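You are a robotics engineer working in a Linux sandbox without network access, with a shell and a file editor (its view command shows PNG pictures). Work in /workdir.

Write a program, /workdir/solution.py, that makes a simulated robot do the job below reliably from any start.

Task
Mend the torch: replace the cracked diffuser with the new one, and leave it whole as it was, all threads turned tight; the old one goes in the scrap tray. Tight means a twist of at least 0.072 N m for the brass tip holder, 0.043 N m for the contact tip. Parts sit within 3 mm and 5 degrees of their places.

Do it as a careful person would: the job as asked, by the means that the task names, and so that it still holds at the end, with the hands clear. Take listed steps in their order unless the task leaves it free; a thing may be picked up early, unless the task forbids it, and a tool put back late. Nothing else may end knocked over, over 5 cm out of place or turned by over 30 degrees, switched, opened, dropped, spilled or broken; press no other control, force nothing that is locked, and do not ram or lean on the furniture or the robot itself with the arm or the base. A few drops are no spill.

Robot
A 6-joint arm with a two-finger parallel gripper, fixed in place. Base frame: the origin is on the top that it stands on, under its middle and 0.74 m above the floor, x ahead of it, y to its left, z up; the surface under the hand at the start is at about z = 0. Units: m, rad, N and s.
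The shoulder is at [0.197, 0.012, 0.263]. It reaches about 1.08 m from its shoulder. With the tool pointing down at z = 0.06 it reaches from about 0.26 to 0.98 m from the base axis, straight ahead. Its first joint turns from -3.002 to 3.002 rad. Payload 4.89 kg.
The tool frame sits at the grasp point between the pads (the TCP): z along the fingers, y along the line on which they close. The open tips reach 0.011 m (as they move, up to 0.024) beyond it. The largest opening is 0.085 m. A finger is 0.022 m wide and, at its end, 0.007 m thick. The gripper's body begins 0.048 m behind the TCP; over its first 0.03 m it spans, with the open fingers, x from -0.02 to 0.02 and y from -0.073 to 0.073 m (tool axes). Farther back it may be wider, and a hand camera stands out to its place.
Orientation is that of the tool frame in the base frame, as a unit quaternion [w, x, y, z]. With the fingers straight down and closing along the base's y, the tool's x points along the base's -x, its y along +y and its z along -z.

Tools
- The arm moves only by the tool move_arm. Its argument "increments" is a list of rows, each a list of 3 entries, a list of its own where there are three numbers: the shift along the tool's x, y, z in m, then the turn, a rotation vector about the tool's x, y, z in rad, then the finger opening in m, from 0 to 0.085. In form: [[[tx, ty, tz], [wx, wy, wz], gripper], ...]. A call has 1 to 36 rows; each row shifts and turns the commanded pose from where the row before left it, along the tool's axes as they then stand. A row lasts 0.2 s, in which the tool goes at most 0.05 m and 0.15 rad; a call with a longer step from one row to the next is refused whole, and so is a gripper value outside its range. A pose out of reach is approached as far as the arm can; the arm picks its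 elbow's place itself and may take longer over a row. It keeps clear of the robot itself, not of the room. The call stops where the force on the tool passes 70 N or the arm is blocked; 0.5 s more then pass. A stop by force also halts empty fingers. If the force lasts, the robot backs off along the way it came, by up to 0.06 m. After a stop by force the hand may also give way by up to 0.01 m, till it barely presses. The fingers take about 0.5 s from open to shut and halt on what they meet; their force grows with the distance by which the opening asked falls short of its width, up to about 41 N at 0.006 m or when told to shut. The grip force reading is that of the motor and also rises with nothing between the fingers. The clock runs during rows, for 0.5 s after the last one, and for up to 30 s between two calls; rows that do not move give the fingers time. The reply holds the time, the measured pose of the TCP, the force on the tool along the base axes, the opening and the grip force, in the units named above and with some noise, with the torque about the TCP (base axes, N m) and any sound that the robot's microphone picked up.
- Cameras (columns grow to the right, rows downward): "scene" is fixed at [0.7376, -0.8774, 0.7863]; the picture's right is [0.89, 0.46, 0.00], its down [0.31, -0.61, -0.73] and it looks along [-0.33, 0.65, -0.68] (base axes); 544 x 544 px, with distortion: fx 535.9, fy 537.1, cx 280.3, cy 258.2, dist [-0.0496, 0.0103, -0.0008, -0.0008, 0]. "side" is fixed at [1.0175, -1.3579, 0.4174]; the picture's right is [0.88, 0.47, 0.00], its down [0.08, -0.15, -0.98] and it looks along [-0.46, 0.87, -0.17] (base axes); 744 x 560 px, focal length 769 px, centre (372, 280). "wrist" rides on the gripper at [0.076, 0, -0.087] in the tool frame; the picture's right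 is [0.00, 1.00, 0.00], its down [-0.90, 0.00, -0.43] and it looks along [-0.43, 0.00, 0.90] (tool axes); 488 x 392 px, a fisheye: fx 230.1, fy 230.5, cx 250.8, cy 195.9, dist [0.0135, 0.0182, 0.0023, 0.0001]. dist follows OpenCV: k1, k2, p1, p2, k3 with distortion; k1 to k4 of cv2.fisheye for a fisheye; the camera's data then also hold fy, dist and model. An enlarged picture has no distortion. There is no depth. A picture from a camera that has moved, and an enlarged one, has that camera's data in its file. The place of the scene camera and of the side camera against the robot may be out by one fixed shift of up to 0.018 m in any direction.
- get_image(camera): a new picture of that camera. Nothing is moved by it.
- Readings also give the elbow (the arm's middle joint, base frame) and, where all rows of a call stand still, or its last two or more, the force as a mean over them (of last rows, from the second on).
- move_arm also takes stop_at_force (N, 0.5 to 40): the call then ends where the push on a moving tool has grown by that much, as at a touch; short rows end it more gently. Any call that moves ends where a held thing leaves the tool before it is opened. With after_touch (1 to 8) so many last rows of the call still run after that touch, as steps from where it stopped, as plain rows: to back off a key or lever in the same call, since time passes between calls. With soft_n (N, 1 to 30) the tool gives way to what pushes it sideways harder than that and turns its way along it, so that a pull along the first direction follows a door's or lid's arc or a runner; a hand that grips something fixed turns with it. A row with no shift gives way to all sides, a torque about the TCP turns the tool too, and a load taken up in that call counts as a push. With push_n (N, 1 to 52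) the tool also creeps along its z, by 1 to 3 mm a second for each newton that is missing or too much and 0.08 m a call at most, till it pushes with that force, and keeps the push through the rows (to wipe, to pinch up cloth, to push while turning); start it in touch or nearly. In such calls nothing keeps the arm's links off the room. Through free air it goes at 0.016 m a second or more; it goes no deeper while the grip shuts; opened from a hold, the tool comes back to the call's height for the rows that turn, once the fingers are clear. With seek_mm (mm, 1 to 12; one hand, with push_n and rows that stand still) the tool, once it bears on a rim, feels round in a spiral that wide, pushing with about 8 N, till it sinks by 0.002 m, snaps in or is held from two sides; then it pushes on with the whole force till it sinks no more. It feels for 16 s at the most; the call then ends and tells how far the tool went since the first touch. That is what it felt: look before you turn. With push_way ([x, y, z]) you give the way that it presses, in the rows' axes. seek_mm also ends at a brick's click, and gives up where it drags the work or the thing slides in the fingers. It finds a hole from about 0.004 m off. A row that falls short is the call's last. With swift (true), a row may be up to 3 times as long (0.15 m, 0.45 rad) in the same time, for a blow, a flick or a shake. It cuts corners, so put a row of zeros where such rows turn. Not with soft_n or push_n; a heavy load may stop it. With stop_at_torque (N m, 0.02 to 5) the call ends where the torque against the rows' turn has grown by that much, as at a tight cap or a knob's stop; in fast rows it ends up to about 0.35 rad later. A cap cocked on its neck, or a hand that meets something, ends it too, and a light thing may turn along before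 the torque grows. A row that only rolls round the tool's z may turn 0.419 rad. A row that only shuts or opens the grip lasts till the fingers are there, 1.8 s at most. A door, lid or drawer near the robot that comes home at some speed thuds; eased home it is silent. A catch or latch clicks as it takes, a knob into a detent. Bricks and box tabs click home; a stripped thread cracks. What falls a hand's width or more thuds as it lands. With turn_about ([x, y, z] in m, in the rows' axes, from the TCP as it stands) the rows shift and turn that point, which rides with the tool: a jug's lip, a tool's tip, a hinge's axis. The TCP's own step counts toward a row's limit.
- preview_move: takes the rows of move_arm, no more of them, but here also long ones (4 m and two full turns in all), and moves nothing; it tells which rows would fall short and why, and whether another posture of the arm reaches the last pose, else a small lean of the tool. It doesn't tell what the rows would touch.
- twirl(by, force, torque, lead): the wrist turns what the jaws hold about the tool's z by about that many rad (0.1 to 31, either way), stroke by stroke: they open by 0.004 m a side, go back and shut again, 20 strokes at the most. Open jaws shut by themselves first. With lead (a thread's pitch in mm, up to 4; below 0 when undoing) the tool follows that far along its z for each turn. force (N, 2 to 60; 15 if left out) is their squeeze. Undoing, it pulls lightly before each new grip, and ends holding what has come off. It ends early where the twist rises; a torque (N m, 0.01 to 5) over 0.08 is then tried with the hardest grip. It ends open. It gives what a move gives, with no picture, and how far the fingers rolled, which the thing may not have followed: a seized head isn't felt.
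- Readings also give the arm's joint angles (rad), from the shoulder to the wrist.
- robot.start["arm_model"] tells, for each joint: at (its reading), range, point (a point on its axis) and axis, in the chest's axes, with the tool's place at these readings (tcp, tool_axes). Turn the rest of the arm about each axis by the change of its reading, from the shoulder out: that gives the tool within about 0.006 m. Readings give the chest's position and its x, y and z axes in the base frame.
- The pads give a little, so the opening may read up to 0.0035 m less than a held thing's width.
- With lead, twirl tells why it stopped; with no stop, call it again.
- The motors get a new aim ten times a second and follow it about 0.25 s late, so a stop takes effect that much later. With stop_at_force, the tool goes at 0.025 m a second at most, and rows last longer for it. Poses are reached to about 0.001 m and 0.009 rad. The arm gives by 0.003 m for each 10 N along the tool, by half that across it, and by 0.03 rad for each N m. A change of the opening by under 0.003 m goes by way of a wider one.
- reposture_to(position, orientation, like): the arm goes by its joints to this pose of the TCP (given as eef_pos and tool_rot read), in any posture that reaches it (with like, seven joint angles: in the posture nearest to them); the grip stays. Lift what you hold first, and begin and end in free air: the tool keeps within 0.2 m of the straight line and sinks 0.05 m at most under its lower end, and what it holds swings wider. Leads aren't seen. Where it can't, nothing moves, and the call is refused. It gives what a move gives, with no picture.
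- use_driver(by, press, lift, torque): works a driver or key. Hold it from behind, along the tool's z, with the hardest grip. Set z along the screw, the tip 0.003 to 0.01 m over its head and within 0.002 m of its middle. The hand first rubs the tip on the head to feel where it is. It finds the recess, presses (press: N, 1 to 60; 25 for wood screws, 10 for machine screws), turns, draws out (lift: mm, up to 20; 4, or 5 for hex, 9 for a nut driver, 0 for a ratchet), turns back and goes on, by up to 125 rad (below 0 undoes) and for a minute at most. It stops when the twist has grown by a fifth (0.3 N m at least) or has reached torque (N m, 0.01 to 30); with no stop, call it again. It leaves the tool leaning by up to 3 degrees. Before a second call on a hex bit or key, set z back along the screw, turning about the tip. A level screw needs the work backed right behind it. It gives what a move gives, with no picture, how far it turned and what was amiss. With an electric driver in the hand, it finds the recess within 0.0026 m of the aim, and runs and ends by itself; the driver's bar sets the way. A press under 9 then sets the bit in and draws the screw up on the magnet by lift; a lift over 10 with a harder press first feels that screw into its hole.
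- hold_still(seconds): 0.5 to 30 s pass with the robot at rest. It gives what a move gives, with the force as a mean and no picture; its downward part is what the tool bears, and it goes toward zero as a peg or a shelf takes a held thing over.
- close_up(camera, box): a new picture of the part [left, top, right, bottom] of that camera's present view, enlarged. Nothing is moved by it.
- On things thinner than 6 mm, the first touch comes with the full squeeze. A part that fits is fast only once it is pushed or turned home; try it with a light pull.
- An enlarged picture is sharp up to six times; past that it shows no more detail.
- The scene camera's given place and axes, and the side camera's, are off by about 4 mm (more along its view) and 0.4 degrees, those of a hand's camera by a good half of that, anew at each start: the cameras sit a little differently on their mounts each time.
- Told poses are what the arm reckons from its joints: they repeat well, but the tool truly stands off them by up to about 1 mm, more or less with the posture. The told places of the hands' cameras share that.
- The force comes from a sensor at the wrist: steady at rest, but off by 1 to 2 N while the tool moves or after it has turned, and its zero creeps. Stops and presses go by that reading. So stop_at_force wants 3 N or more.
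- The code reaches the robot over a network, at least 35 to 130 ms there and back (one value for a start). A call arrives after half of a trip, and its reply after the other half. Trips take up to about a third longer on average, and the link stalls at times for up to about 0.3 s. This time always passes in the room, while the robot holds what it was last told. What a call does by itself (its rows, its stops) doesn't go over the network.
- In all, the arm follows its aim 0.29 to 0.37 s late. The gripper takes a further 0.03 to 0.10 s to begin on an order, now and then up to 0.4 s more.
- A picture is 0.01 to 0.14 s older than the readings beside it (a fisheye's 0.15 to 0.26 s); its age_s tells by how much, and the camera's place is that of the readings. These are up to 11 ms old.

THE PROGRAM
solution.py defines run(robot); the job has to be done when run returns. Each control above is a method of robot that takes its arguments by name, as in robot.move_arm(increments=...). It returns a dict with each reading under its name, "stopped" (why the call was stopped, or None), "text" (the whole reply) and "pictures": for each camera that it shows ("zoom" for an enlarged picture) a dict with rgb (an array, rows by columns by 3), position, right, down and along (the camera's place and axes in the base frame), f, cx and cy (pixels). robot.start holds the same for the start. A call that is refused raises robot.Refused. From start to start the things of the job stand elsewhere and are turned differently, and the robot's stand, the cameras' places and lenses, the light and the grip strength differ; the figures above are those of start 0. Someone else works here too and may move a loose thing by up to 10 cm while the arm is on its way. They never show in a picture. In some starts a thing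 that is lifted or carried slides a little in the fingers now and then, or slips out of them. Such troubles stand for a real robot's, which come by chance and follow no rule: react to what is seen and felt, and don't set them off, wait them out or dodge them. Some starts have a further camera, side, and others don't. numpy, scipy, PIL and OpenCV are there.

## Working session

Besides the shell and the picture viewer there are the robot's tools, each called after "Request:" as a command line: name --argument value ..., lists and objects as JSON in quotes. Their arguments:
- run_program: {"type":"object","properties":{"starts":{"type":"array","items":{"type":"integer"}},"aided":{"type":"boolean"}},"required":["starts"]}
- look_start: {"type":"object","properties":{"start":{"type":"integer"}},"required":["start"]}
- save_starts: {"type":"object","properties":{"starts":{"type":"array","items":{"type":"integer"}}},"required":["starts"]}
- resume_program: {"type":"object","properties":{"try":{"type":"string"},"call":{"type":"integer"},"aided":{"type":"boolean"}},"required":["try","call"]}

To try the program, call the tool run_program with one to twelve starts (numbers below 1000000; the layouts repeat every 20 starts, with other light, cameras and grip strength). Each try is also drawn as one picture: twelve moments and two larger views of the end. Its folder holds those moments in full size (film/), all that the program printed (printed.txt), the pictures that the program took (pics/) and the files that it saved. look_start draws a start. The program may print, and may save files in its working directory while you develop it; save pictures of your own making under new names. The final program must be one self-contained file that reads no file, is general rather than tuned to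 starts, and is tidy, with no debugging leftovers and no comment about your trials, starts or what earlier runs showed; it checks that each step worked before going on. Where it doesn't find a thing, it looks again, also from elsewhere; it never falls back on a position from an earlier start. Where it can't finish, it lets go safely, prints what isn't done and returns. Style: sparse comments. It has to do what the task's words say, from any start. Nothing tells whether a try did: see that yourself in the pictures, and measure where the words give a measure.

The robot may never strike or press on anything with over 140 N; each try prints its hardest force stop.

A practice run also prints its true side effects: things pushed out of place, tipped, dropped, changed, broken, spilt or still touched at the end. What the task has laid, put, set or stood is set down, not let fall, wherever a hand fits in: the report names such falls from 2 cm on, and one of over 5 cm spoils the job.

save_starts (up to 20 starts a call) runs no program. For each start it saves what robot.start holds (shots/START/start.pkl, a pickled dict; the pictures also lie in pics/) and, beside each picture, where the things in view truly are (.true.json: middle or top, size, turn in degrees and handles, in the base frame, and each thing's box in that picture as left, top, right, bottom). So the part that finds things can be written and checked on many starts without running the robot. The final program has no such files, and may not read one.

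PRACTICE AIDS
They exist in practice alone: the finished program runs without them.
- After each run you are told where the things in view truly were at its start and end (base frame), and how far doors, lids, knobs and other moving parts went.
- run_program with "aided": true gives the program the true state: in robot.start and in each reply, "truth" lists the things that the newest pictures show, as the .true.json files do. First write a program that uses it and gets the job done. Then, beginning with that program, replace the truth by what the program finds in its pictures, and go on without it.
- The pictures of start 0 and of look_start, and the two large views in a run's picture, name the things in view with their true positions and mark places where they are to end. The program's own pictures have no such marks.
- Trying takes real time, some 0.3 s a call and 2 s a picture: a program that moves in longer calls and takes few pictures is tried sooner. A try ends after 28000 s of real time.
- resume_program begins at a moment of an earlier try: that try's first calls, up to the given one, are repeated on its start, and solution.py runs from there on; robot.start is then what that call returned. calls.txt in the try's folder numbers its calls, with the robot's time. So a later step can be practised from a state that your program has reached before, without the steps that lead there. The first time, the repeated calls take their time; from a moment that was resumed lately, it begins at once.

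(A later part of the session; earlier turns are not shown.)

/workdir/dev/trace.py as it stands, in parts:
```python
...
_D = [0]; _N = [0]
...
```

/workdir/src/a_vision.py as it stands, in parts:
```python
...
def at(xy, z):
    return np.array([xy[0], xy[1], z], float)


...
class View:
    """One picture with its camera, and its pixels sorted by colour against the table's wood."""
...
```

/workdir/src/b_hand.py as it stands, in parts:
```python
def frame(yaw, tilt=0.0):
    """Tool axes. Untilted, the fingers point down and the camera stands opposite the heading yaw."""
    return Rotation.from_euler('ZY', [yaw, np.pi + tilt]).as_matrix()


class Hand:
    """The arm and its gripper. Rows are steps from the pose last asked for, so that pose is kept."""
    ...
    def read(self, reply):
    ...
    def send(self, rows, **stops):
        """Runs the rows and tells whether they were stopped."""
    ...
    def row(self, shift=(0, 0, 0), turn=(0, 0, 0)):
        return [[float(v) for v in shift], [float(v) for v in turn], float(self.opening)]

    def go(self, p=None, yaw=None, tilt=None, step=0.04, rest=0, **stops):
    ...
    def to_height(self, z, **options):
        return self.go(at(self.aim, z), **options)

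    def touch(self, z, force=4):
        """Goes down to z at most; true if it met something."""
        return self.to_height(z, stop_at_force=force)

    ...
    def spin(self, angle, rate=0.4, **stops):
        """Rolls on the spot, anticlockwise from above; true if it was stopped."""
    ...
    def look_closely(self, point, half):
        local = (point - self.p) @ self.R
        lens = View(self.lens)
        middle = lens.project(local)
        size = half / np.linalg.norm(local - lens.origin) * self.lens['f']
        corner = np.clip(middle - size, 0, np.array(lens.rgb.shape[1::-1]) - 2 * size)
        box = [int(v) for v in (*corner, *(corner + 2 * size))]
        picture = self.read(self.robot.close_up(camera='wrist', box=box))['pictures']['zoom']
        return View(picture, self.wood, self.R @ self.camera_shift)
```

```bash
            if part is not OLD and not self.centre(part) and not moved:
                moved = True
                self.park(part)
                continue
            del table.parts[part]
            return
        raise Trouble(f'the {part.name} could not be picked up')

    def centre(self, part):
        """Grips again a quarter turn on, so that both grips together centre the part; false if there is no room."""
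        hand = self.hand
        self.offset = np.zeros(3)
        middle = hand.middle_yaw(hand.p)
        turns = [turn for turn in (np.pi / 2, -np.pi / 2) if abs(hand.yaw + turn - middle) < hand.ROLL - 0.1 and all(
            self.table.room(hand.aim, hand.yaw + turn * f, but=part) > 0.004 for f in (0.25, 0.5, 0.75, 1))]
        if not turns:
            return False
        turn = min(turns, key=lambda t: abs(hand.yaw + t - middle))
        for _ in range(2):
            before = hand.p
            hand.set_fingers(2 * part.radius + 0.014)
            hand.spin(turn)
            if not hand.grasp(part):
                raise Slipped(f'the {part.name} got away')
            self.offset = np.array([(before - hand.p) @ hand.R[:, 0], 0, 0])
            turn = -turn
        return True

    def stand_up(self, part, seen):
        raise Trouble('lying')

    # Parts on the torch

    def grip_height(self, part):
        return part.seat + part.hold + self.rise

    def over_torch(self, z, yaw=None):
        hand = self.hand
        if yaw is None:
            middle = hand.middle_yaw(self.table.torch)
            yaw = np.clip(hand.yaw, middle - 2.2, middle + 2.2)
        self.travel(self.table.torch, z, yaw)

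    def probe(self, part):
        """Feels for the part's top with the fingertips: how far over its seat it is, None if it is not on the torch."""
        hand = self.hand
        top = part.seat + part.height + FINGERTIP + self.rise
        start = max(part.post + part.height + FINGERTIP + self.rise, top + 0.01) + 0.005
        if apart(hand.p, self.table.torch) > 0.005 or hand.p[2] < start - 0.001:
            self.over_torch(start)
        hand.set_fingers(0.0 if part is HOLDER else 0.0145)
        hand.settle(at(self.table.torch, start))
        touched = hand.touch(top - 0.0045)
        height = hand.p[2] - top
        hand.to_height(hand.p[2] + 0.006)
        return height if touched and height > -0.003 else None

    def take_hold(self, part, height=0.0, yaw=None):
        """Grips the part on the torch, so far over its seat."""
        hand = self.hand
        hand.set_fingers(part.opening)
        z = self.grip_height(part) + height
        self.over_torch(max(hand.p[2], z), yaw)
        hand.to_height(z + 0.004)
        hand.settle(at(self.table.torch, z))
        if not hand.grasp(part):
            hand.set_fingers(part.opening)
            raise Trouble(f'the {part.name} was not found on the torch')
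        self.offset = np.zeros(3)

    def regrip(self, part, turn=0.0, z=None, widths=None):
        hand = self.hand
        hand.set_fingers(0.026)
        if turn:
            hand.spin(turn)
        if z is not None:
            hand.go(at(self.table.torch, z))
        if not hand.grasp(part, widths):
            raise Slipped(f'the {part.name} got away')

    def find_flats(self):
        """Turns the hand until the fingers lie on the holder's flats, where it is narrowest."""
        hand = self.hand
        side = -np.sign(hand.roll) or 1
        for _ in range(5):
            before = hand.width
            if before < 0.0165:
                return
            self.regrip(HOLDER, -side * (np.pi / 6 - np.arccos(min(before / 0.0184, 1))))
            if hand.width > before:
                side = -side

    def wind(self, roll):
        """The turn, in whole flats, that brings the wrist nearest to this angle without passing it."""
        flats = (self.hand.roll - roll) / (np.pi / 3)
        return (np.ceil(flats) if roll > 0 else np.floor(flats)) * np.pi / 3

    def is_fast(self):
        """Tries the held part with a light pull and comes back; stays up if it follows."""
        hand = self.hand
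        z = hand.aim[2]
        if not hand.to_height(z + 0.006, stop_at_force=5):
            return False
        hand.to_height(z)
        return True

    def unscrew(self):
        hand = self.hand
        stroke = 4 * np.pi / 3
        z = hand.aim[2]
        self.find_flats()
        for _ in range(14):
            self.regrip(HOLDER, self.wind(2.85), z)
            z += PITCH * stroke / (2 * np.pi)
            hand.to_height(z + 0.0005)
            hand.spin(stroke)
            if not self.is_fast():
                return
        raise Trouble('the tip holder did not come off')

    def take_off(self, part):
        """Moves the part from the torch to the table, or the cracked one to the tray."""
        hand, table = self.hand, self.table
        height = 0.0
        for _ in range(6):
            try:
                if height is None:
                    self.fetch(part)
                else:
                    self.take_hold(part, height, hand.middle_yaw(table.torch) - 2.0 if part is HOLDER else None)
                    if part is HOLDER:
                        self.unscrew()
                    hand.to_height(part.post + part.hold + self.rise + 0.012, step=0.008)
                return self.scrap(part) if part is OLD else self.park(part)
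            except Trouble as trouble:
                height = self.recover(part, trouble)
        raise Trouble(f'the {part.name} could not be taken off')

    def recover(self, part, trouble):
        """Gets the hand free after a mishap and tells where the part is on the torch, if it is."""
        hand = self.hand
        print(f'{trouble}; trying again')
        self.let_go()
        height = self.probe(part)
        if height is not None:
            self.table.parts.pop(part, None)
        return height

    def let_go(self):
        """Leaves what is held on the torch or on the table, and lifts the open hand."""
        hand, table = self.hand, self.table
        hand.anchor()
        part = hand.load
        if part and not (apart(hand.p, table.torch) < 0.01 and hand.p[2] - part.hold < part.post - 0.004):
            try:
                self.park(part)
            except Slipped:
                pass
        hand.set_fingers(max(0.04, min(hand.width + 0.012, 0.085)))
        hand.to_height(max(hand.aim[2], 0.24))
        if hand.tilt:
            hand.go(tilt=0.0)

    def axis_point(self, z, nudge=0.0):
        """Where the TCP must be for the held part to be on the torch's axis."""
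        return at(self.table.torch + nudge, z) - self.hand.aim_R @ self.offset

    def work_down(self, part, z, nudges):
        """Lowers the held part towards z; where it catches, twists it under a light press, a little aside each time."""
        hand = self.hand
        hand.touch(z - 0.003)
        for nudge in nudges:
            if hand.p[2] < z + 0.0045:
                break
            level = hand.p[2]
            hand.to_height(level + 0.0007)
            hand.go(self.axis_point(level + 0.0007, nudge), hand.yaw + 0.45 * (hand.roll > -2.4))
            hand.to_height(level - 0.002)
            hand.spin(-0.45, 0.12)
            hand.touch(z - 0.003)
        return hand.p[2] - z

    def push_on(self, part):
        """Seats the held part; lets go only if it is well down over the torch."""
        hand = self.hand
        z = self.grip_height(part)
        entry = z + SNAP * (part is NOZZLE)
        left = self.work_down(part, entry, NUDGES[:7])
        safe = part.post - part.seat - (0.035 if part in (NOZZLE, GUARD) else 0.007)
        if hand.p[2] - z > safe:
            left = self.work_down(part, entry, NUDGES[7:])
        if hand.p[2] - z > safe:
            hand.to_height(hand.p[2] + 0.01)
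            raise Trouble(f'the {part.name} did not go over the torch')
        if part is NOZZLE and left < 0.006:
            hand.touch(z - 0.006, 25)
        hand.to_height(hand.p[2])

    def start_thread(self):
        """Turns the held holder into its thread, until a pull no longer lifts it."""
        hand = self.hand
        entry = self.grip_height(HOLDER) + THREAD
        for nudge in NUDGES:
            hand.go(self.axis_point(hand.aim[2], nudge))
            hand.touch(entry - 0.008)
            z = hand.p[2]
            hand.to_height(z - 0.0015)
            self.turn_in()
            hand.to_height(hand.p[2])
            if self.is_fast():
                return
            hand.to_height(z + 0.004)
            hand.spin(hand.roll + 2.5)
        hand.to_height(entry + 0.02)
        raise Trouble('the tip holder did not take the thread')

    def turn_in(self):
        """One clockwise stroke; true if the twist rose."""
        hand = self.hand
        while hand.roll < 1.3:
            if hand.spin(-np.pi / 3, 0.15, stop_at_torque=0.1):
                return True
        return False

    def tighten(self, part, twist, widths=None):
        """Turns on in small steps until the twist is felt; returns the most that was felt."""
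        hand = self.hand
        hand.set_fingers(0.026)
        if hand.roll > 1.8:
            hand.spin(2 * np.pi / 3)
        zero, felt = hand.twist, 0.0
        for _ in range(3):
            if not hand.grasp(part, widths):
                raise Trouble(f'the {part.name} could not be gripped')
            for _ in range(10):
                hand.spin(-0.03)
                if hand.twist - zero > twist:
                    break
            loaded = hand.twist
            hand.set_fingers(0.026)
            zero = hand.twist
            felt = max(felt, loaded - zero)
            if felt > 0.85 * twist:
                break
        return felt

    def screw_on(self):
        hand = self.hand
        self.start_thread()
        z = self.grip_height(HOLDER) + 0.002
        self.regrip(HOLDER, 0.0, z)
        self.find_flats()
        for _ in range(14):
            self.regrip(HOLDER, self.wind(-2.85), z)
            hand.to_height(z - 0.001)
            if self.turn_in() and self.tighten(HOLDER, 0.17) > 0.12:
                return
        raise Trouble('the tip holder did not come tight')

    def tighten_tip(self):
        hand = self.hand
        z, widths = self.grip_height(HOLDER) + 0.0245, (0.008, 0.0125)
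        hand.set_fingers(0.026)
        self.over_torch(z)
        hand.settle(at(self.table.torch, z))
        for _ in range(12):
            if self.tighten(HOLDER, 0.085, widths) > 0.058:
                return
            self.regrip(HOLDER, self.wind(-2.85), z, widths)
            self.turn_in()
        raise Trouble('the contact tip did not come tight')

    def put_on(self, part):
        """Fits the part from the table, until its top is felt at the right height."""
        hand, table = self.hand, self.table
        height = None
        for _ in range(8):
            try:
                middle = hand.middle_yaw(table.torch)
                if height is None:
                    self.fetch(part)
                    z = part.post + part.hold + self.rise + 0.008
                    self.over_torch(z + 0.008, middle + 2.5 if part is HOLDER else None)
                    hand.settle(self.axis_point(z))
                else:
                    turn = np.copysign(np.pi / 2, hand.roll)
                    self.take_hold(part, height, middle + 2.5 if part is HOLDER else hand.yaw + turn)
                if part is HOLDER:
                    self.screw_on()
                else:
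                    self.push_on(part)
                hand.set_fingers(part.opening)
                height = self.probe(part)
                if height is not None and height < 0.002:
                    return
            except Trouble as trouble:
                height = self.recover(part, trouble)
        raise Trouble(f'the {part.name} could not be fitted')

    def measure_torch(self):
        height = self.probe(NOZZLE)
        if height is None or height > 0.01:
            raise Trouble('the nozzle was not felt where it was seen')
        self.rise = height

    def check_scrap(self):
        """Looks whether the cracked diffuser is in the tray, and puts it there if not."""
        table = self.table
        for _ in range(3):
            self.hand.set_fingers(0.05)
            self.locate_tray()
            view = self.hand.look_closely(at(table.tray, 0.01), 0.08)
            for seen in find_part(view, OLD, Grid(table.tray, 0.08, 0.0005)):
                if seen.misfit < 3 and beyond_tray(seen.xy - table.tray, table.tray_angle) < -0.005:
                    return
            try:
                self.fetch(OLD)
                self.scrap(OLD)
            except Slipped as trouble:
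                print(f'{trouble}; trying again')
        raise Trouble('the cracked diffuser was not seen in the tray')

    def clear(self):
        self.let_go()
        self.hand.to_height(max(self.hand.aim[2], 0.34))


NUDGES = np.vstack([np.zeros(3), circle(0.0008, n=6), circle(0.0016, n=8), circle(0.0026, n=10)])[:, :2]


def run(robot):
    job = Job(robot)
    steps = [('find the torch', job.find_torch, ()), ('measure the torch', job.measure_torch, ())]
    steps += [(f'take off the {p.name}', job.take_off, (p,)) for p in (NOZZLE, GUARD, HOLDER, RING, OLD)]
    steps += [(f'fit the {p.name}', job.put_on, (p,)) for p in (NEW, RING, HOLDER)]
    steps += [('tighten the contact tip', job.tighten_tip, ())]
    steps += [(f'fit the {p.name}', job.put_on, (p,)) for p in (GUARD, NOZZLE)]
    steps += [('see the cracked diffuser in the tray', job.check_scrap, ())]
    try:
        while steps:
            _, step, arguments = steps[0]
            step(*arguments)
            steps.pop(0)
        print('The torch is mended.')
    except (Trouble, robot.Refused) as trouble:
        print(f'Stopped: {trouble}. Not done: ' + '; '.join(name for name, _, _ in steps) + '.')
    try:
        job.clear()
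    except (Trouble, robot.Refused) as trouble:
        print(f'The hand could not be cleared: {trouble}.')
E
cat > dev/trace.py <<'E'


import sys as _sys, functools as _ft, time as _time, traceback as _tb
_F = open('dbg.txt', 'w', buffering=1)
_D = [0]; _N = [0]
def _fmt(v):
    if isinstance(v, Part): return v.name
    if isinstance(v, Sighting): return 'S(%.4f %.4f way=%s mis=%.2f)' % (*v.xy, None if v.way is None else round(float(v.way), 2), v.misfit)
    if isinstance(v, (float, np.floating)): return '%.4f' % v
    if isinstance(v, np.ndarray): return str(np.round(v, 4).tolist()) if v.size < 5 else 'arr'
    if isinstance(v, (list, tuple)): return '[' + ','.join(_fmt(x) for x in v[:6]) + ']'
    if isinstance(v, (View, Grid, Job, Table, Hand)): return ''
    return str(v)
def _wrap(f, name, enter=True):
    @_ft.wraps(f)
    def g(*a, **k):
        s = name + '(' + ' '.join(_fmt(x) for x in a).strip() + ')'
        if enter: print(' ' * _D[0] + '> ' + s, file=_F)
        _D[0] += 1
        try: r = f(*a, **k)
        except BaseException as e:
            print(' ' * (_D[0] - 1) + '! ' + name, repr(e), file=_F); raise
        finally: _D[0] -= 1
        if r is not None or name in ('probe', 'inspect', 'locate'): print(' ' * _D[0] + '< ' + s + ' = ' + _fmt(r), file=_F)
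        return r
    return g
for _n, _f in list(vars(Job).items()):
    if callable(_f) and _n not in ('__init__', 'travel', 'over_torch', 'axis_point', 'grip_height', 'wind', 'best_yaw', 'regrip', 'overview'):
        setattr(Job, _n, _wrap(_f, _n))
for _n in ('find_torch', 'find_tray', 'find_mouth', 'find_part'):
    globals()[_n] = _wrap(globals()[_n], _n, False)
_SKIP = ('time_s','eef_pos','tool_rot','force','torque','width','grasp_force','joint angles','elbow','chest position','chest axes', 'mean force', "joints allow a turn about the tool's z of")
class _Proxy:
    def __init__(s, robot): s._r = robot; s.start = robot.start; s.Refused = robot.Refused
    def __getattr__(s, n):
        f = getattr(s._r, n)
        def g(**k):
            r = f(**k); _N[0] += 1
            fr = _sys._getframe(1); names = []
            while fr and len(names) < 3:
                if fr.f_code.co_name not in ('g', 'send', 'go'): names.append(fr.f_code.co_name)
                fr = fr.f_back
            if 'eef_pos' in r:
                ex = [l[:60] for l in r['text'].split('\n') if l.split(':')[0] not in _SKIP and n == 'move_arm']
                print(' ' * _D[0] + '. #%d t%.0f %s p%s q6 %.2f w%.4f F%s Tz%.3f %s' % (_N[0], r['time_s'], '/'.join(names[:2]), r['eef_pos'], r['joint angles'][-1], r['width'], r['force'], r['torque'][2], ex or ''), file=_F)
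            return r
        return g
_run = run
def run(robot):
    try: _run(_Proxy(robot))
    except Exception:
        print('CRASH'); _tb.print_exc(file=_F); print(_tb.format_exc()[-600:])
E
cat > build.sh <<'E'
#!/bin/bash
cd /workdir; cat src/a_vision.py src/b_hand.py src/c_job.py "$@" > solution.py; python3 -m py_compile solution.py && wc -l solution.py
E
chmod +x build.sh; ./build.sh dev/trace.py
```

```text
[[-1.  0.  0.]
 [ 0.  1.  0.]
 [-0.  0. -1.]] [[-0.84 -0.3  -0.46]
 [-0.26  0.96 -0.14]
 [ 0.48  0.   -0.88]] [[-0.84 -0.3  -0.46]
 [-0.26  0.96 -0.14]
 [ 0.48  0.   -0.88]]
1119 solution.py
```

Request:
run_program --starts '[0]'

```text
start 0: the program ran to its end; ended at 6 s after 4 calls; force stops 0; side effects: none; picture: runs/018_start0/film.png
truly, at the start (base frame, m): diffuser middle [0.567, -0.261, 0.01], turned -96.0 degrees; copper nozzle middle [0.484, -0.251, 0.135], turned -45.0 degrees; scrap top [0.607, -0.409, 0.004], turned -128.0 degrees
truly, at the end (base frame, m): diffuser middle [0.567, -0.261, 0.01], turned -96.0 degrees; contact tip middle [0.484, -0.251, 0.164], turned -45.0 degrees; copper nozzle middle [0.484, -0.251, 0.135], turned -45.0 degrees; scrap top [0.607, -0.409, 0.004], turned -128.0 degrees; leaflet middle [0.668, -0.05, 0.133], turned -25.0 degrees; scrap tray middle [0.607, -0.409, 0.014], turned -128.0 degrees
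CRASH
^^^
  File "solution.py", line 1087, in g
    try: r = f(*a, **k)
             ~^^^^^^^^^
  File "solution.py", line 547, in find_torch
    views = self.overview(xy)
  File "solution.py", line 536, in overview
    views.append(hand.look())
                 ~~~~~~~~~^^
  File "solution.py", line 387, in look
    picture = self.read(self.robot.get_image(camera='wrist'))['pictures']['wrist']
              ~~~~~~~~~^^^^^^^^^^^^^^^^^^^^^^^^^^^^^^^^^^^^^^
  File "solution.py", line 294, in read
    self.p = np.array(reply['eef_pos'], float)
                      ~~~~~^^^^^^^^^^^
KeyError: 'eef_pos'
```

```bash
cd /workdir; python3 - <<'E'
s=open('src/b_hand.py').read()
s=s.replace("self.read(self.robot.get_image(camera='wrist'))","self.robot.get_image(camera='wrist')").replace("self.read(self.robot.close_up(camera='wrist', box=box))","self.robot.close_up(camera='wrist', box=box)")
open('src/b_hand.py','w').write(s)
s=open('dev/trace.py').read()
s=s.replace("            if 'eef_pos' in r:","            if 'eef_pos' not in r: print(' ' * _D[0] + '. #%d picture' % _N[0], file=_F)\n            else:")
open('dev/trace.py','w').write(s)
E
./build.sh dev/trace.py
```

```text
1120 solution.py
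```

Request:
run_program --starts '[0]'

```text
start 0: the program ran to its end; ended at 50 s after 36 calls; force stops 0; side effects: th nozzle is still touched; picture: runs/019_start0/film.png
truly, at the start (base frame, m): diffuser middle [0.567, -0.261, 0.01], turned -96.0 degrees; copper nozzle middle [0.484, -0.251, 0.135], turned -45.0 degrees; scrap top [0.607, -0.409, 0.004], turned -128.0 degrees
truly, at the end (base frame, m): diffuser middle [0.567, -0.261, 0.01], turned -96.0 degrees; insulator ring middle [0.484, -0.251, 0.129], turned -45.0 degrees; spatter guard middle [0.484, -0.251, 0.146], turned -45.0 degrees; contact tip middle [0.484, -0.251, 0.164], turned -45.0 degrees; copper nozzle middle [0.484, -0.25, 0.238], turned -45.0 degrees; cracked diffuser middle [0.484, -0.251, 0.115], turned -45.0 degrees; scrap top [0.607, -0.409, 0.004], turned -128.0 degrees; leaflet middle [0.668, -0.05, 0.133], turned -25.0 degrees; scrap tray middle [0.607, -0.409, 0.014], turned -128.0 degrees
there is no free place on the table; trying again
Stopped: there is no free place on the table. Not done: take off the nozzle; take off the spatter guard; take off the tip holder; take off the insulator ring; take off the cracked diffuser; fit the new diffuser; fit the insulator ring; fit the tip holder; tighten the contact tip; fit the spatter guard; fit the nozzle; see the cracked diffuser in the tray.
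The hand could not be cleared: there is no free place on the table.
```

```bash
cd /workdir; cut -c1-190 runs/019_start0/dbg.txt | head -70; ls runs/019_start0/pics
```

```text
> find_torch()
 . #1 t1 set_fingers/find_torch p[0.2389, -0.5098, 0.382] q6 -1.49 w0.0503 F[0.1, -0.1, 0.2] Tz0.000 
 < find_torch([,,]) = [[0.465, -0.23],1.1887]
 . #2 t4 travel/overview p[0.4652, -0.2301, 0.3819] q6 -1.57 w0.0503 F[-0.4, -2.7, 2.2] Tz-0.010 
 . #3 t5 to_height/travel p[0.465, -0.2298, 0.3801] q6 -1.57 w0.0503 F[-1.0, -2.5, 2.7] Tz-0.010 
 . #4 picture
 . #5 t8 spin/travel p[0.4649, -0.2298, 0.38] q6 1.57 w0.0503 F[2.1, 5.3, -2.8] Tz0.060 
 . #6 t9 travel/overview p[0.4649, -0.2297, 0.38] q6 1.57 w0.0503 F[1.8, 5.3, -2.5] Tz0.060 
 . #7 t10 to_height/travel p[0.4649, -0.2299, 0.38] q6 1.57 w0.0503 F[1.8, 5.5, -2.3] Tz0.060 
 . #8 picture
 < find_torch([,]) = [[0.485, -0.256],0.4849]
 > find_axis([0.485, -0.256] [,])
  . #9 t11 travel/find_axis p[0.4852, -0.2564, 0.3804] q6 1.57 w0.0503 F[2.2, 5.1, -2.4] Tz0.060 
  . #10 t13 to_height/travel p[0.4852, -0.2572, 0.2259] q6 1.57 w0.0503 F[2.6, 5.7, -2.4] Tz0.070 
  . #11 picture
  < find_mouth([0.485, -0.256]) = [[0.4824, -0.2472],1.3190]
  . #12 t16 spin/travel p[0.4852, -0.2572, 0.2259] q6 -1.56 w0.0503 F[-0.4, -2.3, 1.9] Tz-0.020 
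  . #13 t17 travel/find_axis p[0.4846, -0.2561, 0.2261] q6 -1.56 w0.0503 F[-0.8, -2.8, 2.7] Tz0.000 
  . #14 picture
  < find_mouth([0.485, -0.256]) = [[0.4844, -0.2548],1.0983]
  > take_stock([,])
   < find_tray([,]) = [[0.6104, -0.412],0.8727,1.8733]
   > candidates(new diffuser [,] [0.4834, -0.251])
    < find_part(new diffuser  arr) = [S(0.5579 -0.2674 way=4.52 mis=5.68)]
    < find_part(new diffuser  arr) = [S(0.5570 -0.2561 way=None mis=3.58)]
   < candidates(new diffuser [,] [0.4834, -0.251]) = [S(0.5570 -0.2561 way=None mis=3.58)]
 < find_axis([0.485, -0.256] [,]) = True
> measure_torch()
 > probe(nozzle)
  . #15 t19 to_height/travel p[0.4849, -0.2563, 0.3012] q6 -1.56 w0.0503 F[-0.5, -2.4, 1.5] Tz-0.020 
  . #16 t20 travel/over_torch p[0.4835, -0.251, 0.3014] q6 -1.57 w0.0503 F[-0.9, -2.6, 2.0] Tz-0.010 
  . #17 t21 set_fingers/probe p[0.4835, -0.251, 0.3014] q6 -1.57 w0.0144 F[-0.6, -2.4, 1.7] Tz-0.020 
  . #18 t23 settle/probe p[0.4836, -0.251, 0.3013] q6 -1.57 w0.0144 F[-0.7, -2.2, 1.8] Tz-0.020 
  . #19 t24 settle/probe p[0.4834, -0.2508, 0.3] q6 -1.57 w0.0144 F[-0.3, -2.2, 2.1] Tz-0.020 
  . #20 t25 settle/probe p[0.483, -0.2512, 0.3017] q6 -1.57 w0.0144 F[-0.1, -2.2, 2.0] Tz-0.020 
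  . #21 t26 settle/probe p[0.483, -0.2513, 0.3007] q6 -1.57 w0.0144 F[-0.5, -2.2, 1.4] Tz-0.010 
  . #22 t27 settle/probe p[0.4836, -0.2508, 0.3006] q6 -1.57 w0.0144 F[-1.3, -2.1, 2.1] Tz-0.010 
  . #23 t29 settle/probe p[0.4841, -0.2509, 0.3018] q6 -1.57 w0.0144 F[-0.9, -2.0, 2.0] Tz-0.010 
  . #24 t34 to_height/touch p[0.4838, -0.2517, 0.2053] q6 -1.57 w0.0144 F[0.2, -0.6, 0.6] Tz0.000 ['stopped in row 3: the force on the tool changed by as much a']
  . #25 t34 to_height/probe p[0.4834, -0.2513, 0.2114] q6 -1.57 w0.0144 F[0.0, -0.3, -0.2] Tz-0.010 
 < probe(nozzle) = 0.0003
> take_off(nozzle)
 > take_hold(nozzle 0.0000 None)
  . #26 t36 set_fingers/take_hold p[0.4834, -0.2513, 0.2115] q6 -1.57 w0.0484 F[0.4, -0.5, -0.4] Tz-0.010 
  . #27 t37 travel/over_torch p[0.4834, -0.2513, 0.2115] q6 -1.57 w0.0484 F[0.1, -0.2, -0.3] Tz-0.020 
  . #28 t38 to_height/take_hold p[0.4832, -0.2508, 0.1648] q6 -1.57 w0.0484 F[0.2, -0.1, 0.0] Tz0.010 
  . #29 t39 settle/take_hold p[0.4834, -0.2508, 0.1596] q6 -1.57 w0.0484 F[0.3, 0.0, 0.6] Tz0.010 
  . #30 t40 settle/take_hold p[0.4833, -0.2511, 0.1606] q6 -1.57 w0.0484 F[0.3, 0.5, 1.0] Tz0.010 
  . #31 t42 settle/take_hold p[0.4832, -0.251, 0.1606] q6 -1.57 w0.0484 F[0.3, 0.2, -0.4] Tz0.000 
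  . #32 t43 settle/take_hold p[0.4833, -0.251, 0.1606] q6 -1.57 w0.0484 F[0.8, 0.0, -0.2] Tz0.000 
  . #33 t44 settle/take_hold p[0.4839, -0.2517, 0.1598] q6 -1.57 w0.0484 F[0.3, 0.3, 0.7] Tz-0.010 
  . #34 t45 settle/take_hold p[0.4834, -0.2507, 0.1597] q6 -1.57 w0.0484 F[0.4, 0.1, -0.1] Tz0.010 
  . #35 t46 set_fingers/grasp p[0.4837, -0.2511, 0.1601] q6 -1.57 w0.0277 F[2.2, -1.8, 0.2] Tz-0.010 
 . #36 t50 to_height/take_off p[0.4833, -0.2504, 0.2628] q6 -1.57 w0.0277 F[0.1, 0.2, -0.9] Tz0.000 ['heard: pop']
 > park(nozzle)
 ! park Trouble('there is no free place on the table')
 > recover(nozzle there is no free place on the table)
  > let_go()
   > park(nozzle)
   ! park Trouble('there is no free place on the table')
  ! let_go Trouble('there is no free place on the table')
 ! recover Trouble('there is no free place on the table')
! take_off Trouble('there is no free place on the table')
> clear()
 > let_go()
  > park(nozzle)
  ! park Trouble('there is no free place on the table')
 ! let_go Trouble('there is no free place on the table')
! clear Trouble('there is no free place on the table')
000_scene.json
000_scene.png
000_side.json
000_side.png
000_wrist.json
000_wrist.png
005_wrist.json
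005_wrist.png
009_wrist.json
009_wrist.png
013_zoom.json
013_zoom.png
017_zoom.json
017_zoom.png
```

```bash
cd /workdir; cat > dev/off.py <<'E'
import json,glob,sys,os,pickle
from PIL import Image
for _f in ('a_vision','b_hand','c_job'): exec(open(f'/workdir/src/{_f}.py').read())
np.set_printoptions(precision=4,suppress=True,linewidth=200)
def load(f):
    d=json.load(open(f[:-4]+'.json')); d['rgb']=np.array(Image.open(f).convert('RGB')); return d
PAL={'wood':(120,90,50),'pale':(170,170,170),'white':(255,255,255),'copper':(255,120,0),'yellow':(255,255,0),'red':(255,0,0),'green':(0,200,0),'blue':(0,80,255),'brown':(120,0,120)}
def paint(v):
    o=np.zeros_like(v.rgb)
    for k,c in PAL.items(): o[v.colours[k]]=c
    return o
def save(im,f='/tmp/t.png'): Image.fromarray(im).save(f)
E
cat > /tmp/t4.py <<'E'
exec(open('/workdir/dev/off.py').read())
print(open('runs/019_start0/pics/005_wrist.json').read())
V=[View(load(f'runs/019_start0/pics/00{i}_wrist.png')) for i in (5,9)]
print([v.wood for v in V])
save(np.vstack([np.hstack([v.rgb for v in V]),np.hstack([paint(v) for v in V])]))
E
python3 /tmp/t4.py
cat > dev/x1.py <<'E'

def run(robot):
    h = Hand(robot); f = open('dbg.txt', 'w')
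    def show(tag): print(tag, np.round((h.p - p0) * 1000, 1), np.round((h.p - h.aim) * 1000, 1), np.round(h.R[:2, 2], 4), file=f)
    p0 = h.p.copy()
    for i in range(4): h.send([h.row()] * 2); show('still')
    for d in ((0.0001, 0, 0), (-0.0001, 0, 0), (0, 0.0001, 0), (0, -0.0001, 0)):
        for i in range(12): h.go(h.aim + d, rest=1); show(str(d))
    for i in range(6):
        h.go(h.aim + [0, 0, 0.01]); h.go(h.aim - [0, 0, 0.01], rest=1); show('updown')
    for i in range(6):
        h.spin(0.1); show('spin')
E
./build.sh dev/x1.py
```

```text
{"position": [0.4097, -0.2818, 0.4665], "right": [-0.6904, 0.7235, -0.0008], "down": [0.6535, 0.624, 0.4284], "along": [0.3105, 0.2953, -0.9036], "f": 230.1, "cx": 250.8, "cy": 195.9, "fy": 230.5, "dist": [0.0135, 0.0182, 0.0023, 0.0001], "model": "fisheye", "age_s": 0.224}
[(np.float32(0.2103033), np.float32(-0.29368162)), (np.float32(0.20714426), np.float32(-0.28779554))]
1079 solution.py
```

View /tmp/t.png

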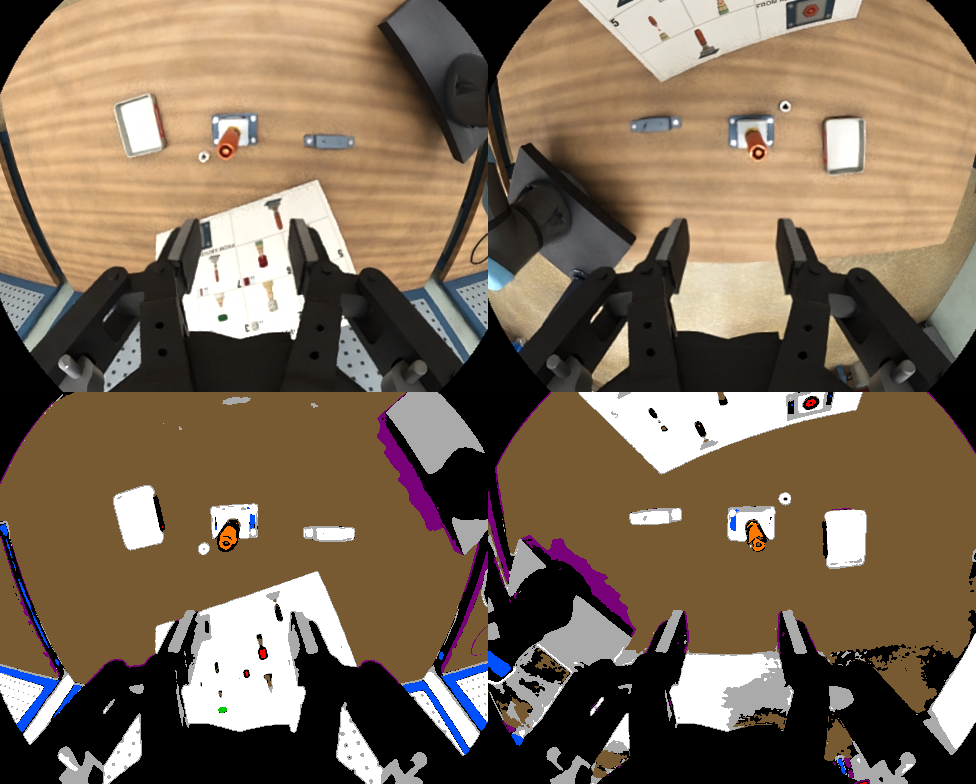

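Request:
resume_program --try "019_start0" --call 17

```text
start 0: the program ran to its end; ended at 103 s after 70 calls; force stops 0; side effects: none; picture: runs/020_start0/film.png
truly, at the start (base frame, m): diffuser middle [0.567, -0.261, 0.01], turned -96.0 degrees; copper nozzle middle [0.484, -0.251, 0.135], turned -45.0 degrees; scrap top [0.607, -0.409, 0.004], turned -128.0 degrees
truly, at the end (base frame, m): diffuser middle [0.567, -0.261, 0.01], turned -96.0 degrees; spatter guard middle [0.484, -0.251, 0.146], turned -45.0 degrees; contact tip middle [0.484, -0.251, 0.164], turned -45.0 degrees; copper nozzle middle [0.484, -0.251, 0.135], turned -45.0 degrees; scrap top [0.607, -0.409, 0.004], turned -128.0 degrees; leaflet middle [0.668, -0.05, 0.133], turned -25.0 degrees; scrap tray middle [0.607, -0.409, 0.014], turned -128.0 degrees
```

```bash
cd /workdir; cat runs/020_start0/dbg.txt
```

```text
still [0. 0. 0.] [0. 0. 0.] [0.0022 0.0052]
still [0. 0. 0.] [0. 0. 0.] [0.0022 0.0052]
still [0. 0. 0.] [0. 0. 0.] [0.0022 0.0052]
still [0. 0. 0.] [0. 0. 0.] [0.0022 0.0052]
(0.0001, 0, 0) [ 0.1  0.  -0.1] [ 0.   0.  -0.1] [-0.0071  0.0015]
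(0.0001, 0, 0) [ 0.1  0.  -0.1] [-0.1  0.  -0.1] [-0.0071  0.0015]
(0.0001, 0, 0) [ 0.1  0.  -0.1] [-0.2  0.  -0.1] [-0.0071  0.0015]
(0.0001, 0, 0) [ 0.1  0.  -0.1] [-0.3  0.  -0.1] [-0.0071  0.0015]
(0.0001, 0, 0) [ 0.1  0.  -0.1] [-0.4  0.  -0.1] [-0.0071  0.0015]
(0.0001, 0, 0) [ 0.1  0.  -0.1] [-0.5  0.  -0.1] [-0.0071  0.0015]
(0.0001, 0, 0) [ 1.1 -0.2 -0.2] [ 0.4 -0.2 -0.2] [-0.0071  0.0015]
(0.0001, 0, 0) [ 1.1 -0.2 -0.2] [ 0.3 -0.2 -0.2] [-0.0071  0.0015]
(0.0001, 0, 0) [ 1.1 -0.2 -0.2] [ 0.2 -0.2 -0.2] [-0.0071  0.0015]
(0.0001, 0, 0) [ 1.1 -0.2 -0.2] [ 0.1 -0.2 -0.2] [-0.0071  0.0015]
(0.0001, 0, 0) [ 1.1 -0.2 -0.2] [ 0.  -0.2 -0.2] [-0.0071  0.0015]
(0.0001, 0, 0) [ 1.1 -0.2 -0.2] [-0.1 -0.2 -0.2] [-0.0071  0.0015]
(-0.0001, 0, 0) [ 1.1 -0.2 -0.2] [ 0.  -0.2 -0.2] [-0.0071  0.0015]
(-0.0001, 0, 0) [ 1.1 -0.2 -0.2] [ 0.1 -0.2 -0.2] [-0.0071  0.0015]
(-0.0001, 0, 0) [ 1.1 -0.2 -0.2] [ 0.2 -0.2 -0.2] [-0.0071  0.0015]
(-0.0001, 0, 0) [ 1.1 -0.2 -0.2] [ 0.3 -0.2 -0.2] [-0.0071  0.0015]
(-0.0001, 0, 0) [ 1.1 -0.2 -0.2] [ 0.4 -0.2 -0.2] [-0.0071  0.0015]
(-0.0001, 0, 0) [ 1.1 -0.2 -0.2] [ 0.5 -0.2 -0.2] [-0.0071  0.0015]
(-0.0001, 0, 0) [ 1.1 -0.2 -0.2] [ 0.6 -0.2 -0.2] [-0.0071  0.0015]
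(-0.0001, 0, 0) [ 1.1 -0.2 -0.2] [ 0.7 -0.2 -0.2] [-0.0071  0.0015]
(-0.0001, 0, 0) [ 1.1 -0.2 -0.2] [ 0.8 -0.2 -0.2] [-0.0071  0.0015]
(-0.0001, 0, 0) [ 0.2 -0.7  0.1] [ 0.  -0.7  0.1] [-0.0071  0.0015]
(-0.0001, 0, 0) [ 0.2 -0.7  0.1] [ 0.1 -0.7  0.1] [-0.0071  0.0015]
(-0.0001, 0, 0) [ 0.2 -0.7  0. ] [ 0.2 -0.7  0. ] [-0.0071  0.0015]
(0, 0.0001, 0) [-0.4  0.2 -0.2] [-0.4  0.1 -0.2] [-0.0071  0.0015]
(0, 0.0001, 0) [-0.4  0.1 -0.2] [-0.4 -0.1 -0.2] [-0.0071  0.0015]
(0, 0.0001, 0) [-0.4  0.1 -0.2] [-0.4 -0.2 -0.2] [-0.0071  0.0015]
(0, 0.0001, 0) [-0.4  0.1 -0.2] [-0.4 -0.3 -0.2] [-0.0071  0.0015]
(0, 0.0001, 0) [-0.4  0.1 -0.2] [-0.4 -0.4 -0.2] [-0.0071  0.0015]
(0, 0.0001, 0) [-0.4  0.1 -0.2] [-0.4 -0.5 -0.2] [-0.0071  0.0015]
(0, 0.0001, 0) [-0.4  0.1 -0.2] [-0.4 -0.6 -0.2] [-0.0071  0.0015]
(0, 0.0001, 0) [-0.1  1.1 -0.1] [-0.1  0.3 -0.1] [-0.0071  0.0015]
(0, 0.0001, 0) [-0.1  1.  -0.2] [-0.1  0.1 -0.2] [-0.0052  0.0022]
(0, 0.0001, 0) [-0.2  1.  -0.1] [-0.2  0.  -0.1] [-0.0052  0.0022]
(0, 0.0001, 0) [-0.2  1.  -0.2] [-0.2 -0.1 -0.2] [-0.0052  0.0022]
(0, 0.0001, 0) [-0.1  1.  -0.2] [-0.1 -0.2 -0.2] [-0.0052  0.0022]
(0, -0.0001, 0) [-0.1  1.  -0.1] [-0.1 -0.1 -0.1] [-0.0052  0.0022]
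(0, -0.0001, 0) [-0.2  1.  -0.2] [-0.2  0.  -0.2] [-0.0052  0.0022]
(0, -0.0001, 0) [-0.2  1.  -0.1] [-0.2  0.1 -0.1] [-0.0052  0.0022]
(0, -0.0001, 0) [-0.2  1.  -0.1] [-0.2  0.2 -0.1] [-0.0052  0.0022]
(0, -0.0001, 0) [-0.2  1.  -0.2] [-0.2  0.3 -0.2] [-0.0052  0.0022]
(0, -0.0001, 0) [-0.1  1.  -0.1] [-0.1  0.4 -0.1] [-0.0052  0.0022]
(0, -0.0001, 0) [-0.2  1.  -0.2] [-0.2  0.5 -0.2] [-0.0052  0.0022]
(0, -0.0001, 0) [-0.1  1.  -0.2] [-0.1  0.6 -0.2] [-0.0052  0.0022]
(0, -0.0001, 0) [ 0.5  0.2 -0.3] [ 0.5 -0.1 -0.3] [-0.0052  0.0022]
(0, -0.0001, 0) [ 0.5  0.2 -0.3] [ 0.5  0.  -0.3] [-0.0052  0.0022]
(0, -0.0001, 0) [ 0.5  0.2 -0.3] [ 0.5  0.1 -0.3] [-0.0052  0.0022]
(0, -0.0001, 0) [ 0.5  0.2 -0.3] [ 0.5  0.2 -0.3] [-0.0052  0.0022]
updown [0.  0.  0.2] [0.  0.  0.2] [-0.0052  0.0022]
updown [-0.2  0.   0.3] [-0.2  0.   0.3] [-0.0052  0.0022]
updown [0.2 0.  0.1] [0.2 0.  0.1] [-0.0071  0.0015]
updown [ 0.  -0.1  0. ] [ 0.  -0.1  0. ] [-0.0071  0.0015]
updown [ 0.   0.  -0.1] [ 0.   0.  -0.1] [-0.0071  0.0015]
updown [-0.2  0.   0.5] [-0.2  0.   0.5] [-0.0071  0.0015]
spin [-0.1  0.  -0.4] [-0.1  0.  -0.4] [-0.0071  0.0011]
spin [-0.1  0.  -0.2] [-0.1  0.  -0.2] [-0.0062 -0.001 ]
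spin [-0.1  0.  -0.2] [-0.1  0.  -0.2] [-0.0062 -0.0013]
spin [-0.1  0.  -0.3] [-0.1  0.  -0.3] [-0.0061 -0.0016]
spin [-0.1  0.1 -0.3] [-0.1  0.1 -0.3] [-0.006  -0.0019]
spin [-0.1  0.1 -0.3] [-0.1  0.1 -0.3] [-0.0059 -0.0022]
```

```bash
cd /workdir; cat > dev/x1.py <<'E'

def run(robot):
    h = Hand(robot); f = open('dbg.txt', 'w')
    def show(tag): print(tag, np.round((h.p - h.aim) * 1000, 1), np.round(h.R[:2, 2]*1000), end=' | ', file=f)
    def fix(p, yaw):
        R = frame(yaw); q = np.roll(Rotation.from_matrix(R).as_quat(), 1)
        r = h.read(robot.reposture_to(position=[float(v) for v in p], orientation=[float(v) for v in q], like=J[0]))
        h.aim, h.aim_R, h.yaw = np.array(p, float), R, yaw
    J = [robot.start['joint angles']]
    for xy in ((0.42, -0.36), (0.52, -0.4), (0.33, -0.3)):
        for step in (0.04, 0.005, 0.002):
            h.go(at(xy, 0.25)); show('lat')
            fix(at(xy, 0.25), h.yaw); show('fix')
            for z in (0.22, 0.2, 0.18):
                h.to_height(z, step=step, rest=1); show('d%.3f' % step)
            h.touch(0.16); show('touch')
            h.spin(1.5); show('spin'); h.spin(-1.5); show('spin')
            h.go(h.aim + [0.003, 0.002, 0], rest=1); show('side')
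            h.to_height(0.156, rest=1); show('4mm')
            h.to_height(0.152, rest=1); show('4mm')
            h.to_height(0.25); h.go(h.aim + [0.05, 0.03, 0]); print(file=f)
E
./build.sh dev/x1.py
```

```text
1088 solution.py
```

Request:
resume_program --try "019_start0" --call 17

```text
start 0: the program ran to its end; ended at 203 s after 117 calls; force stops 0; side effects: none; picture: runs/021_start0/film.png
truly, at the start (base frame, m): diffuser middle [0.567, -0.261, 0.01], turned -96.0 degrees; copper nozzle middle [0.484, -0.251, 0.135], turned -45.0 degrees; scrap top [0.607, -0.409, 0.004], turned -128.0 degrees
truly, at the end (base frame, m): diffuser middle [0.567, -0.261, 0.01], turned -96.0 degrees; contact tip middle [0.484, -0.251, 0.164], turned -45.0 degrees; copper nozzle middle [0.484, -0.251, 0.135], turned -45.0 degrees; scrap top [0.607, -0.409, 0.004], turned -128.0 degrees; scrap tray middle [0.607, -0.409, 0.014], turned -128.0 degrees; leaflet middle [0.668, -0.05, 0.133], turned -25.0 degrees
```

```bash
cd /workdir; cat runs/021_start0/dbg.txt | sed -e 's/  */ /g'
```

```text
lat [-0.6 0.1 -0.1] [-3. 3.] | fix [-0.4 0.2 0. ] [-4. 0.] | d0.040 [-0.1 -0.1 0.4] [-7. 1.] | d0.040 [ 0. -0.2 0.1] [-4. 0.] | d0.040 [-0.5 0.4 -0.1] [-4. 0.] | touch [0. 0. 0.4] [-4. 0.] | spin [0.8 0.4 0. ] [-1. -2.] | spin [0.8 0.4 0. ] [0. 0.] | side [ 0.9 -0.1 0.2] [-1. 2.] | 4mm [ 0.9 -0.1 0.2] [-1. 2.] | 4mm [ 1.1 -0.1 -0.1] [-1. 2.] | 
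lat [1.4 0.7 0.1] [3. 3.] | fix [-0.2 0. -0.3] [1. 3.] | d0.005 [-0.1 0. -0.2] [1. 3.] | d0.005 [ 0. 0. -0.1] [1. 3.] | d0.005 [-0.2 -0.2 -0.3] [1. 3.] | touch [-0.1 -0.5 0.3] [1. 3.] | spin [0.8 0.3 0. ] [-2. 1.] | spin [ 0.8 0.2 -0.1] [2. 1.] | side [ 1.3 -0.3 0. ] [2. 1.] | 4mm [ 1.3 -0.4 -0.2] [2. 1.] | 4mm [ 1.3 -0.3 -0.4] [2. 1.] | 
lat [1.2 0.8 0. ] [ 2. -1.] | fix [0.1 0.1 0. ] [ 1. -2.] | d0.002 [0.1 0. 0.3] [ 1. -2.] | d0.002 [-0.2 0.3 0. ] [ 1. -2.] | d0.002 [ 0.1 -0.1 0.6] [ 1. -2.] | touch [0.1 0.1 0.6] [ 1. -2.] | spin [0.9 0.2 0.6] [ 2. -1.] | spin [0.9 0.1 0.6] [-1. -2.] | side [ 1.1 -0.1 0.5] [-1. -2.] | 4mm [ 1. -0.2 0.2] [-1. -2.] | 4mm [ 1. -0.2 0. ] [-1. -2.] | 
lat [-12.1 -22.9 0.7] [-2. -1.] | fix [-0.3 0.4 0.3] [-1. -3.] | d0.040 [0.2 0.4 0.2] [-1. -3.] | d0.040 [ 0.3 0. -0.3] [-1. -3.] | d0.040 [ 0.4 0.1 -0.2] [-1. -3.] | touch [ 0.3 0.1 -0.3] [-1. -3.] | spin [ 0.6 0.2 -0.5] [ 2. -1.] | spin [ 0.6 0.4 -0.3] [-3. -3.] | side [1.3 0.2 0. ] [-4. -1.] | 4mm [ 1.5 0.1 -0.4] [-3. -3.] | 4mm [1.4 0.1 0.1] [-4. -1.] | 
lat [ 1.9 1. -0.4] [-2. -1.] | fix [ 0.1 0. -0.4] [-3. -3.] | d0.005 [0.1 0.1 0. ] [-3. -3.] | d0.005 [ 0.2 -0.1 -0.3] [-3. -3.] | d0.005 [ 0.4 -0.1 -0.3] [-3. -3.] | touch [ 0.3 0.1 -0.1] [-3. -3.] | spin [ 1.3 0.7 -0.4] [ 1. -3.] | spin [1.3 0.8 0.4] [-3. -3.] | side [ 1.3 0.2 -0.1] [-3. -3.] | 4mm [ 1.2 0.3 -0.3] [-3. -3.] | 4mm [ 1.1 0.4 -0.3] [-3. -3.] | 
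lat [ 1.5 1.1 -0.2] [-2. -1.] | fix [-0.3 0.1 -0.2] [-3. -3.] | d0.002 [-0.3 0. 0.1] [-3. -3.] | d0.002 [-0.2 -0.1 0.5] [-3. -3.] | d0.002 [ 0.1 -0.1 0.3] [-3. -3.] | touch [-0.1 -0.3 0.3] [-3. -3.] | spin [1. 0.4 0.3] [ 3. -4.] | spin [0.9 0.5 0.2] [-2. -1.] | side [1.1 0.2 0.2] [-4. -1.] | 4mm [ 1.1 0. -0.1] [-2. -1.] | 4mm [0.9 0.1 0.3] [-2. -1.] | 
lat [15.8 24.9 -0.4] [ 1. -4.] | fix [-0.3 -0.4 -0.1] [0. 0.] | d0.040 [-0.1 0.4 -0.1] [-2. -1.] | d0.040 [-0.1 0.1 0.2] [-2. -1.] | d0.040 [-0.2 0. 0. ] [-2. -1.] | touch [-0.2 0.2 -0.4] [-2. -1.] | spin [ 0.7 0.5 -0.3] [ 2. -1.] | spin [ 0.6 0.5 -0.4] [-2. -2.] | side [ 0.9 -0.8 -0.6] [-2. -0.] | 4mm [ 1.6 -0.5 -0.2] [-2. -2.] | 4mm [ 1.2 -0.5 0.2] [-2. -0.] | 
lat [ 1. 0.2 -0.1] [ 2. -2.] | fix [-0.6 0.1 -0.4] [0. 0.] | d0.005 [-0.5 -0.1 0. ] [0. 0.] | d0.005 [-0.4 -0.1 0.1] [0. 0.] | d0.005 [-0.6 -0.1 -0.1] [-2. -1.] | touch [0. 0. 0.3] [0. 0.] | spin [0.8 0.1 0.1] [ 0. -0.] | spin [0.8 0.1 0. ] [ 0. -2.] | side [ 1.1 -1.1 -0.2] [0. 0.] | 4mm [ 1.1 -1.2 -0.2] [ 0. -2.] | 4mm [ 1. -1.1 -0.2] [0. 0.] | 
lat [1. 0.9 0.2] [ 2. -2.] | fix [-0.4 0.2 -0.3] [0. 0.] | d0.002 [-0.4 -0.1 0.3] [0. 0.] | d0.002 [-0.1 -0.4 0. ] [0. 0.] | d0.002 [-0.4 -0.4 0. ] [0. 0.] | touch [-0.3 -0.2 0.1] [0. 0.] | spin [0.8 0.3 0.1] [ 0. -0.] | spin [0.7 0.3 0.1] [ 0. -2.] | side [ 1.3 -1.2 0. ] [0. 0.] | 4mm [ 1.1 -1.2 0.3] [ 0. -2.] | 4mm [ 1.3 -1.2 0. ] [0. 0.] | 
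```

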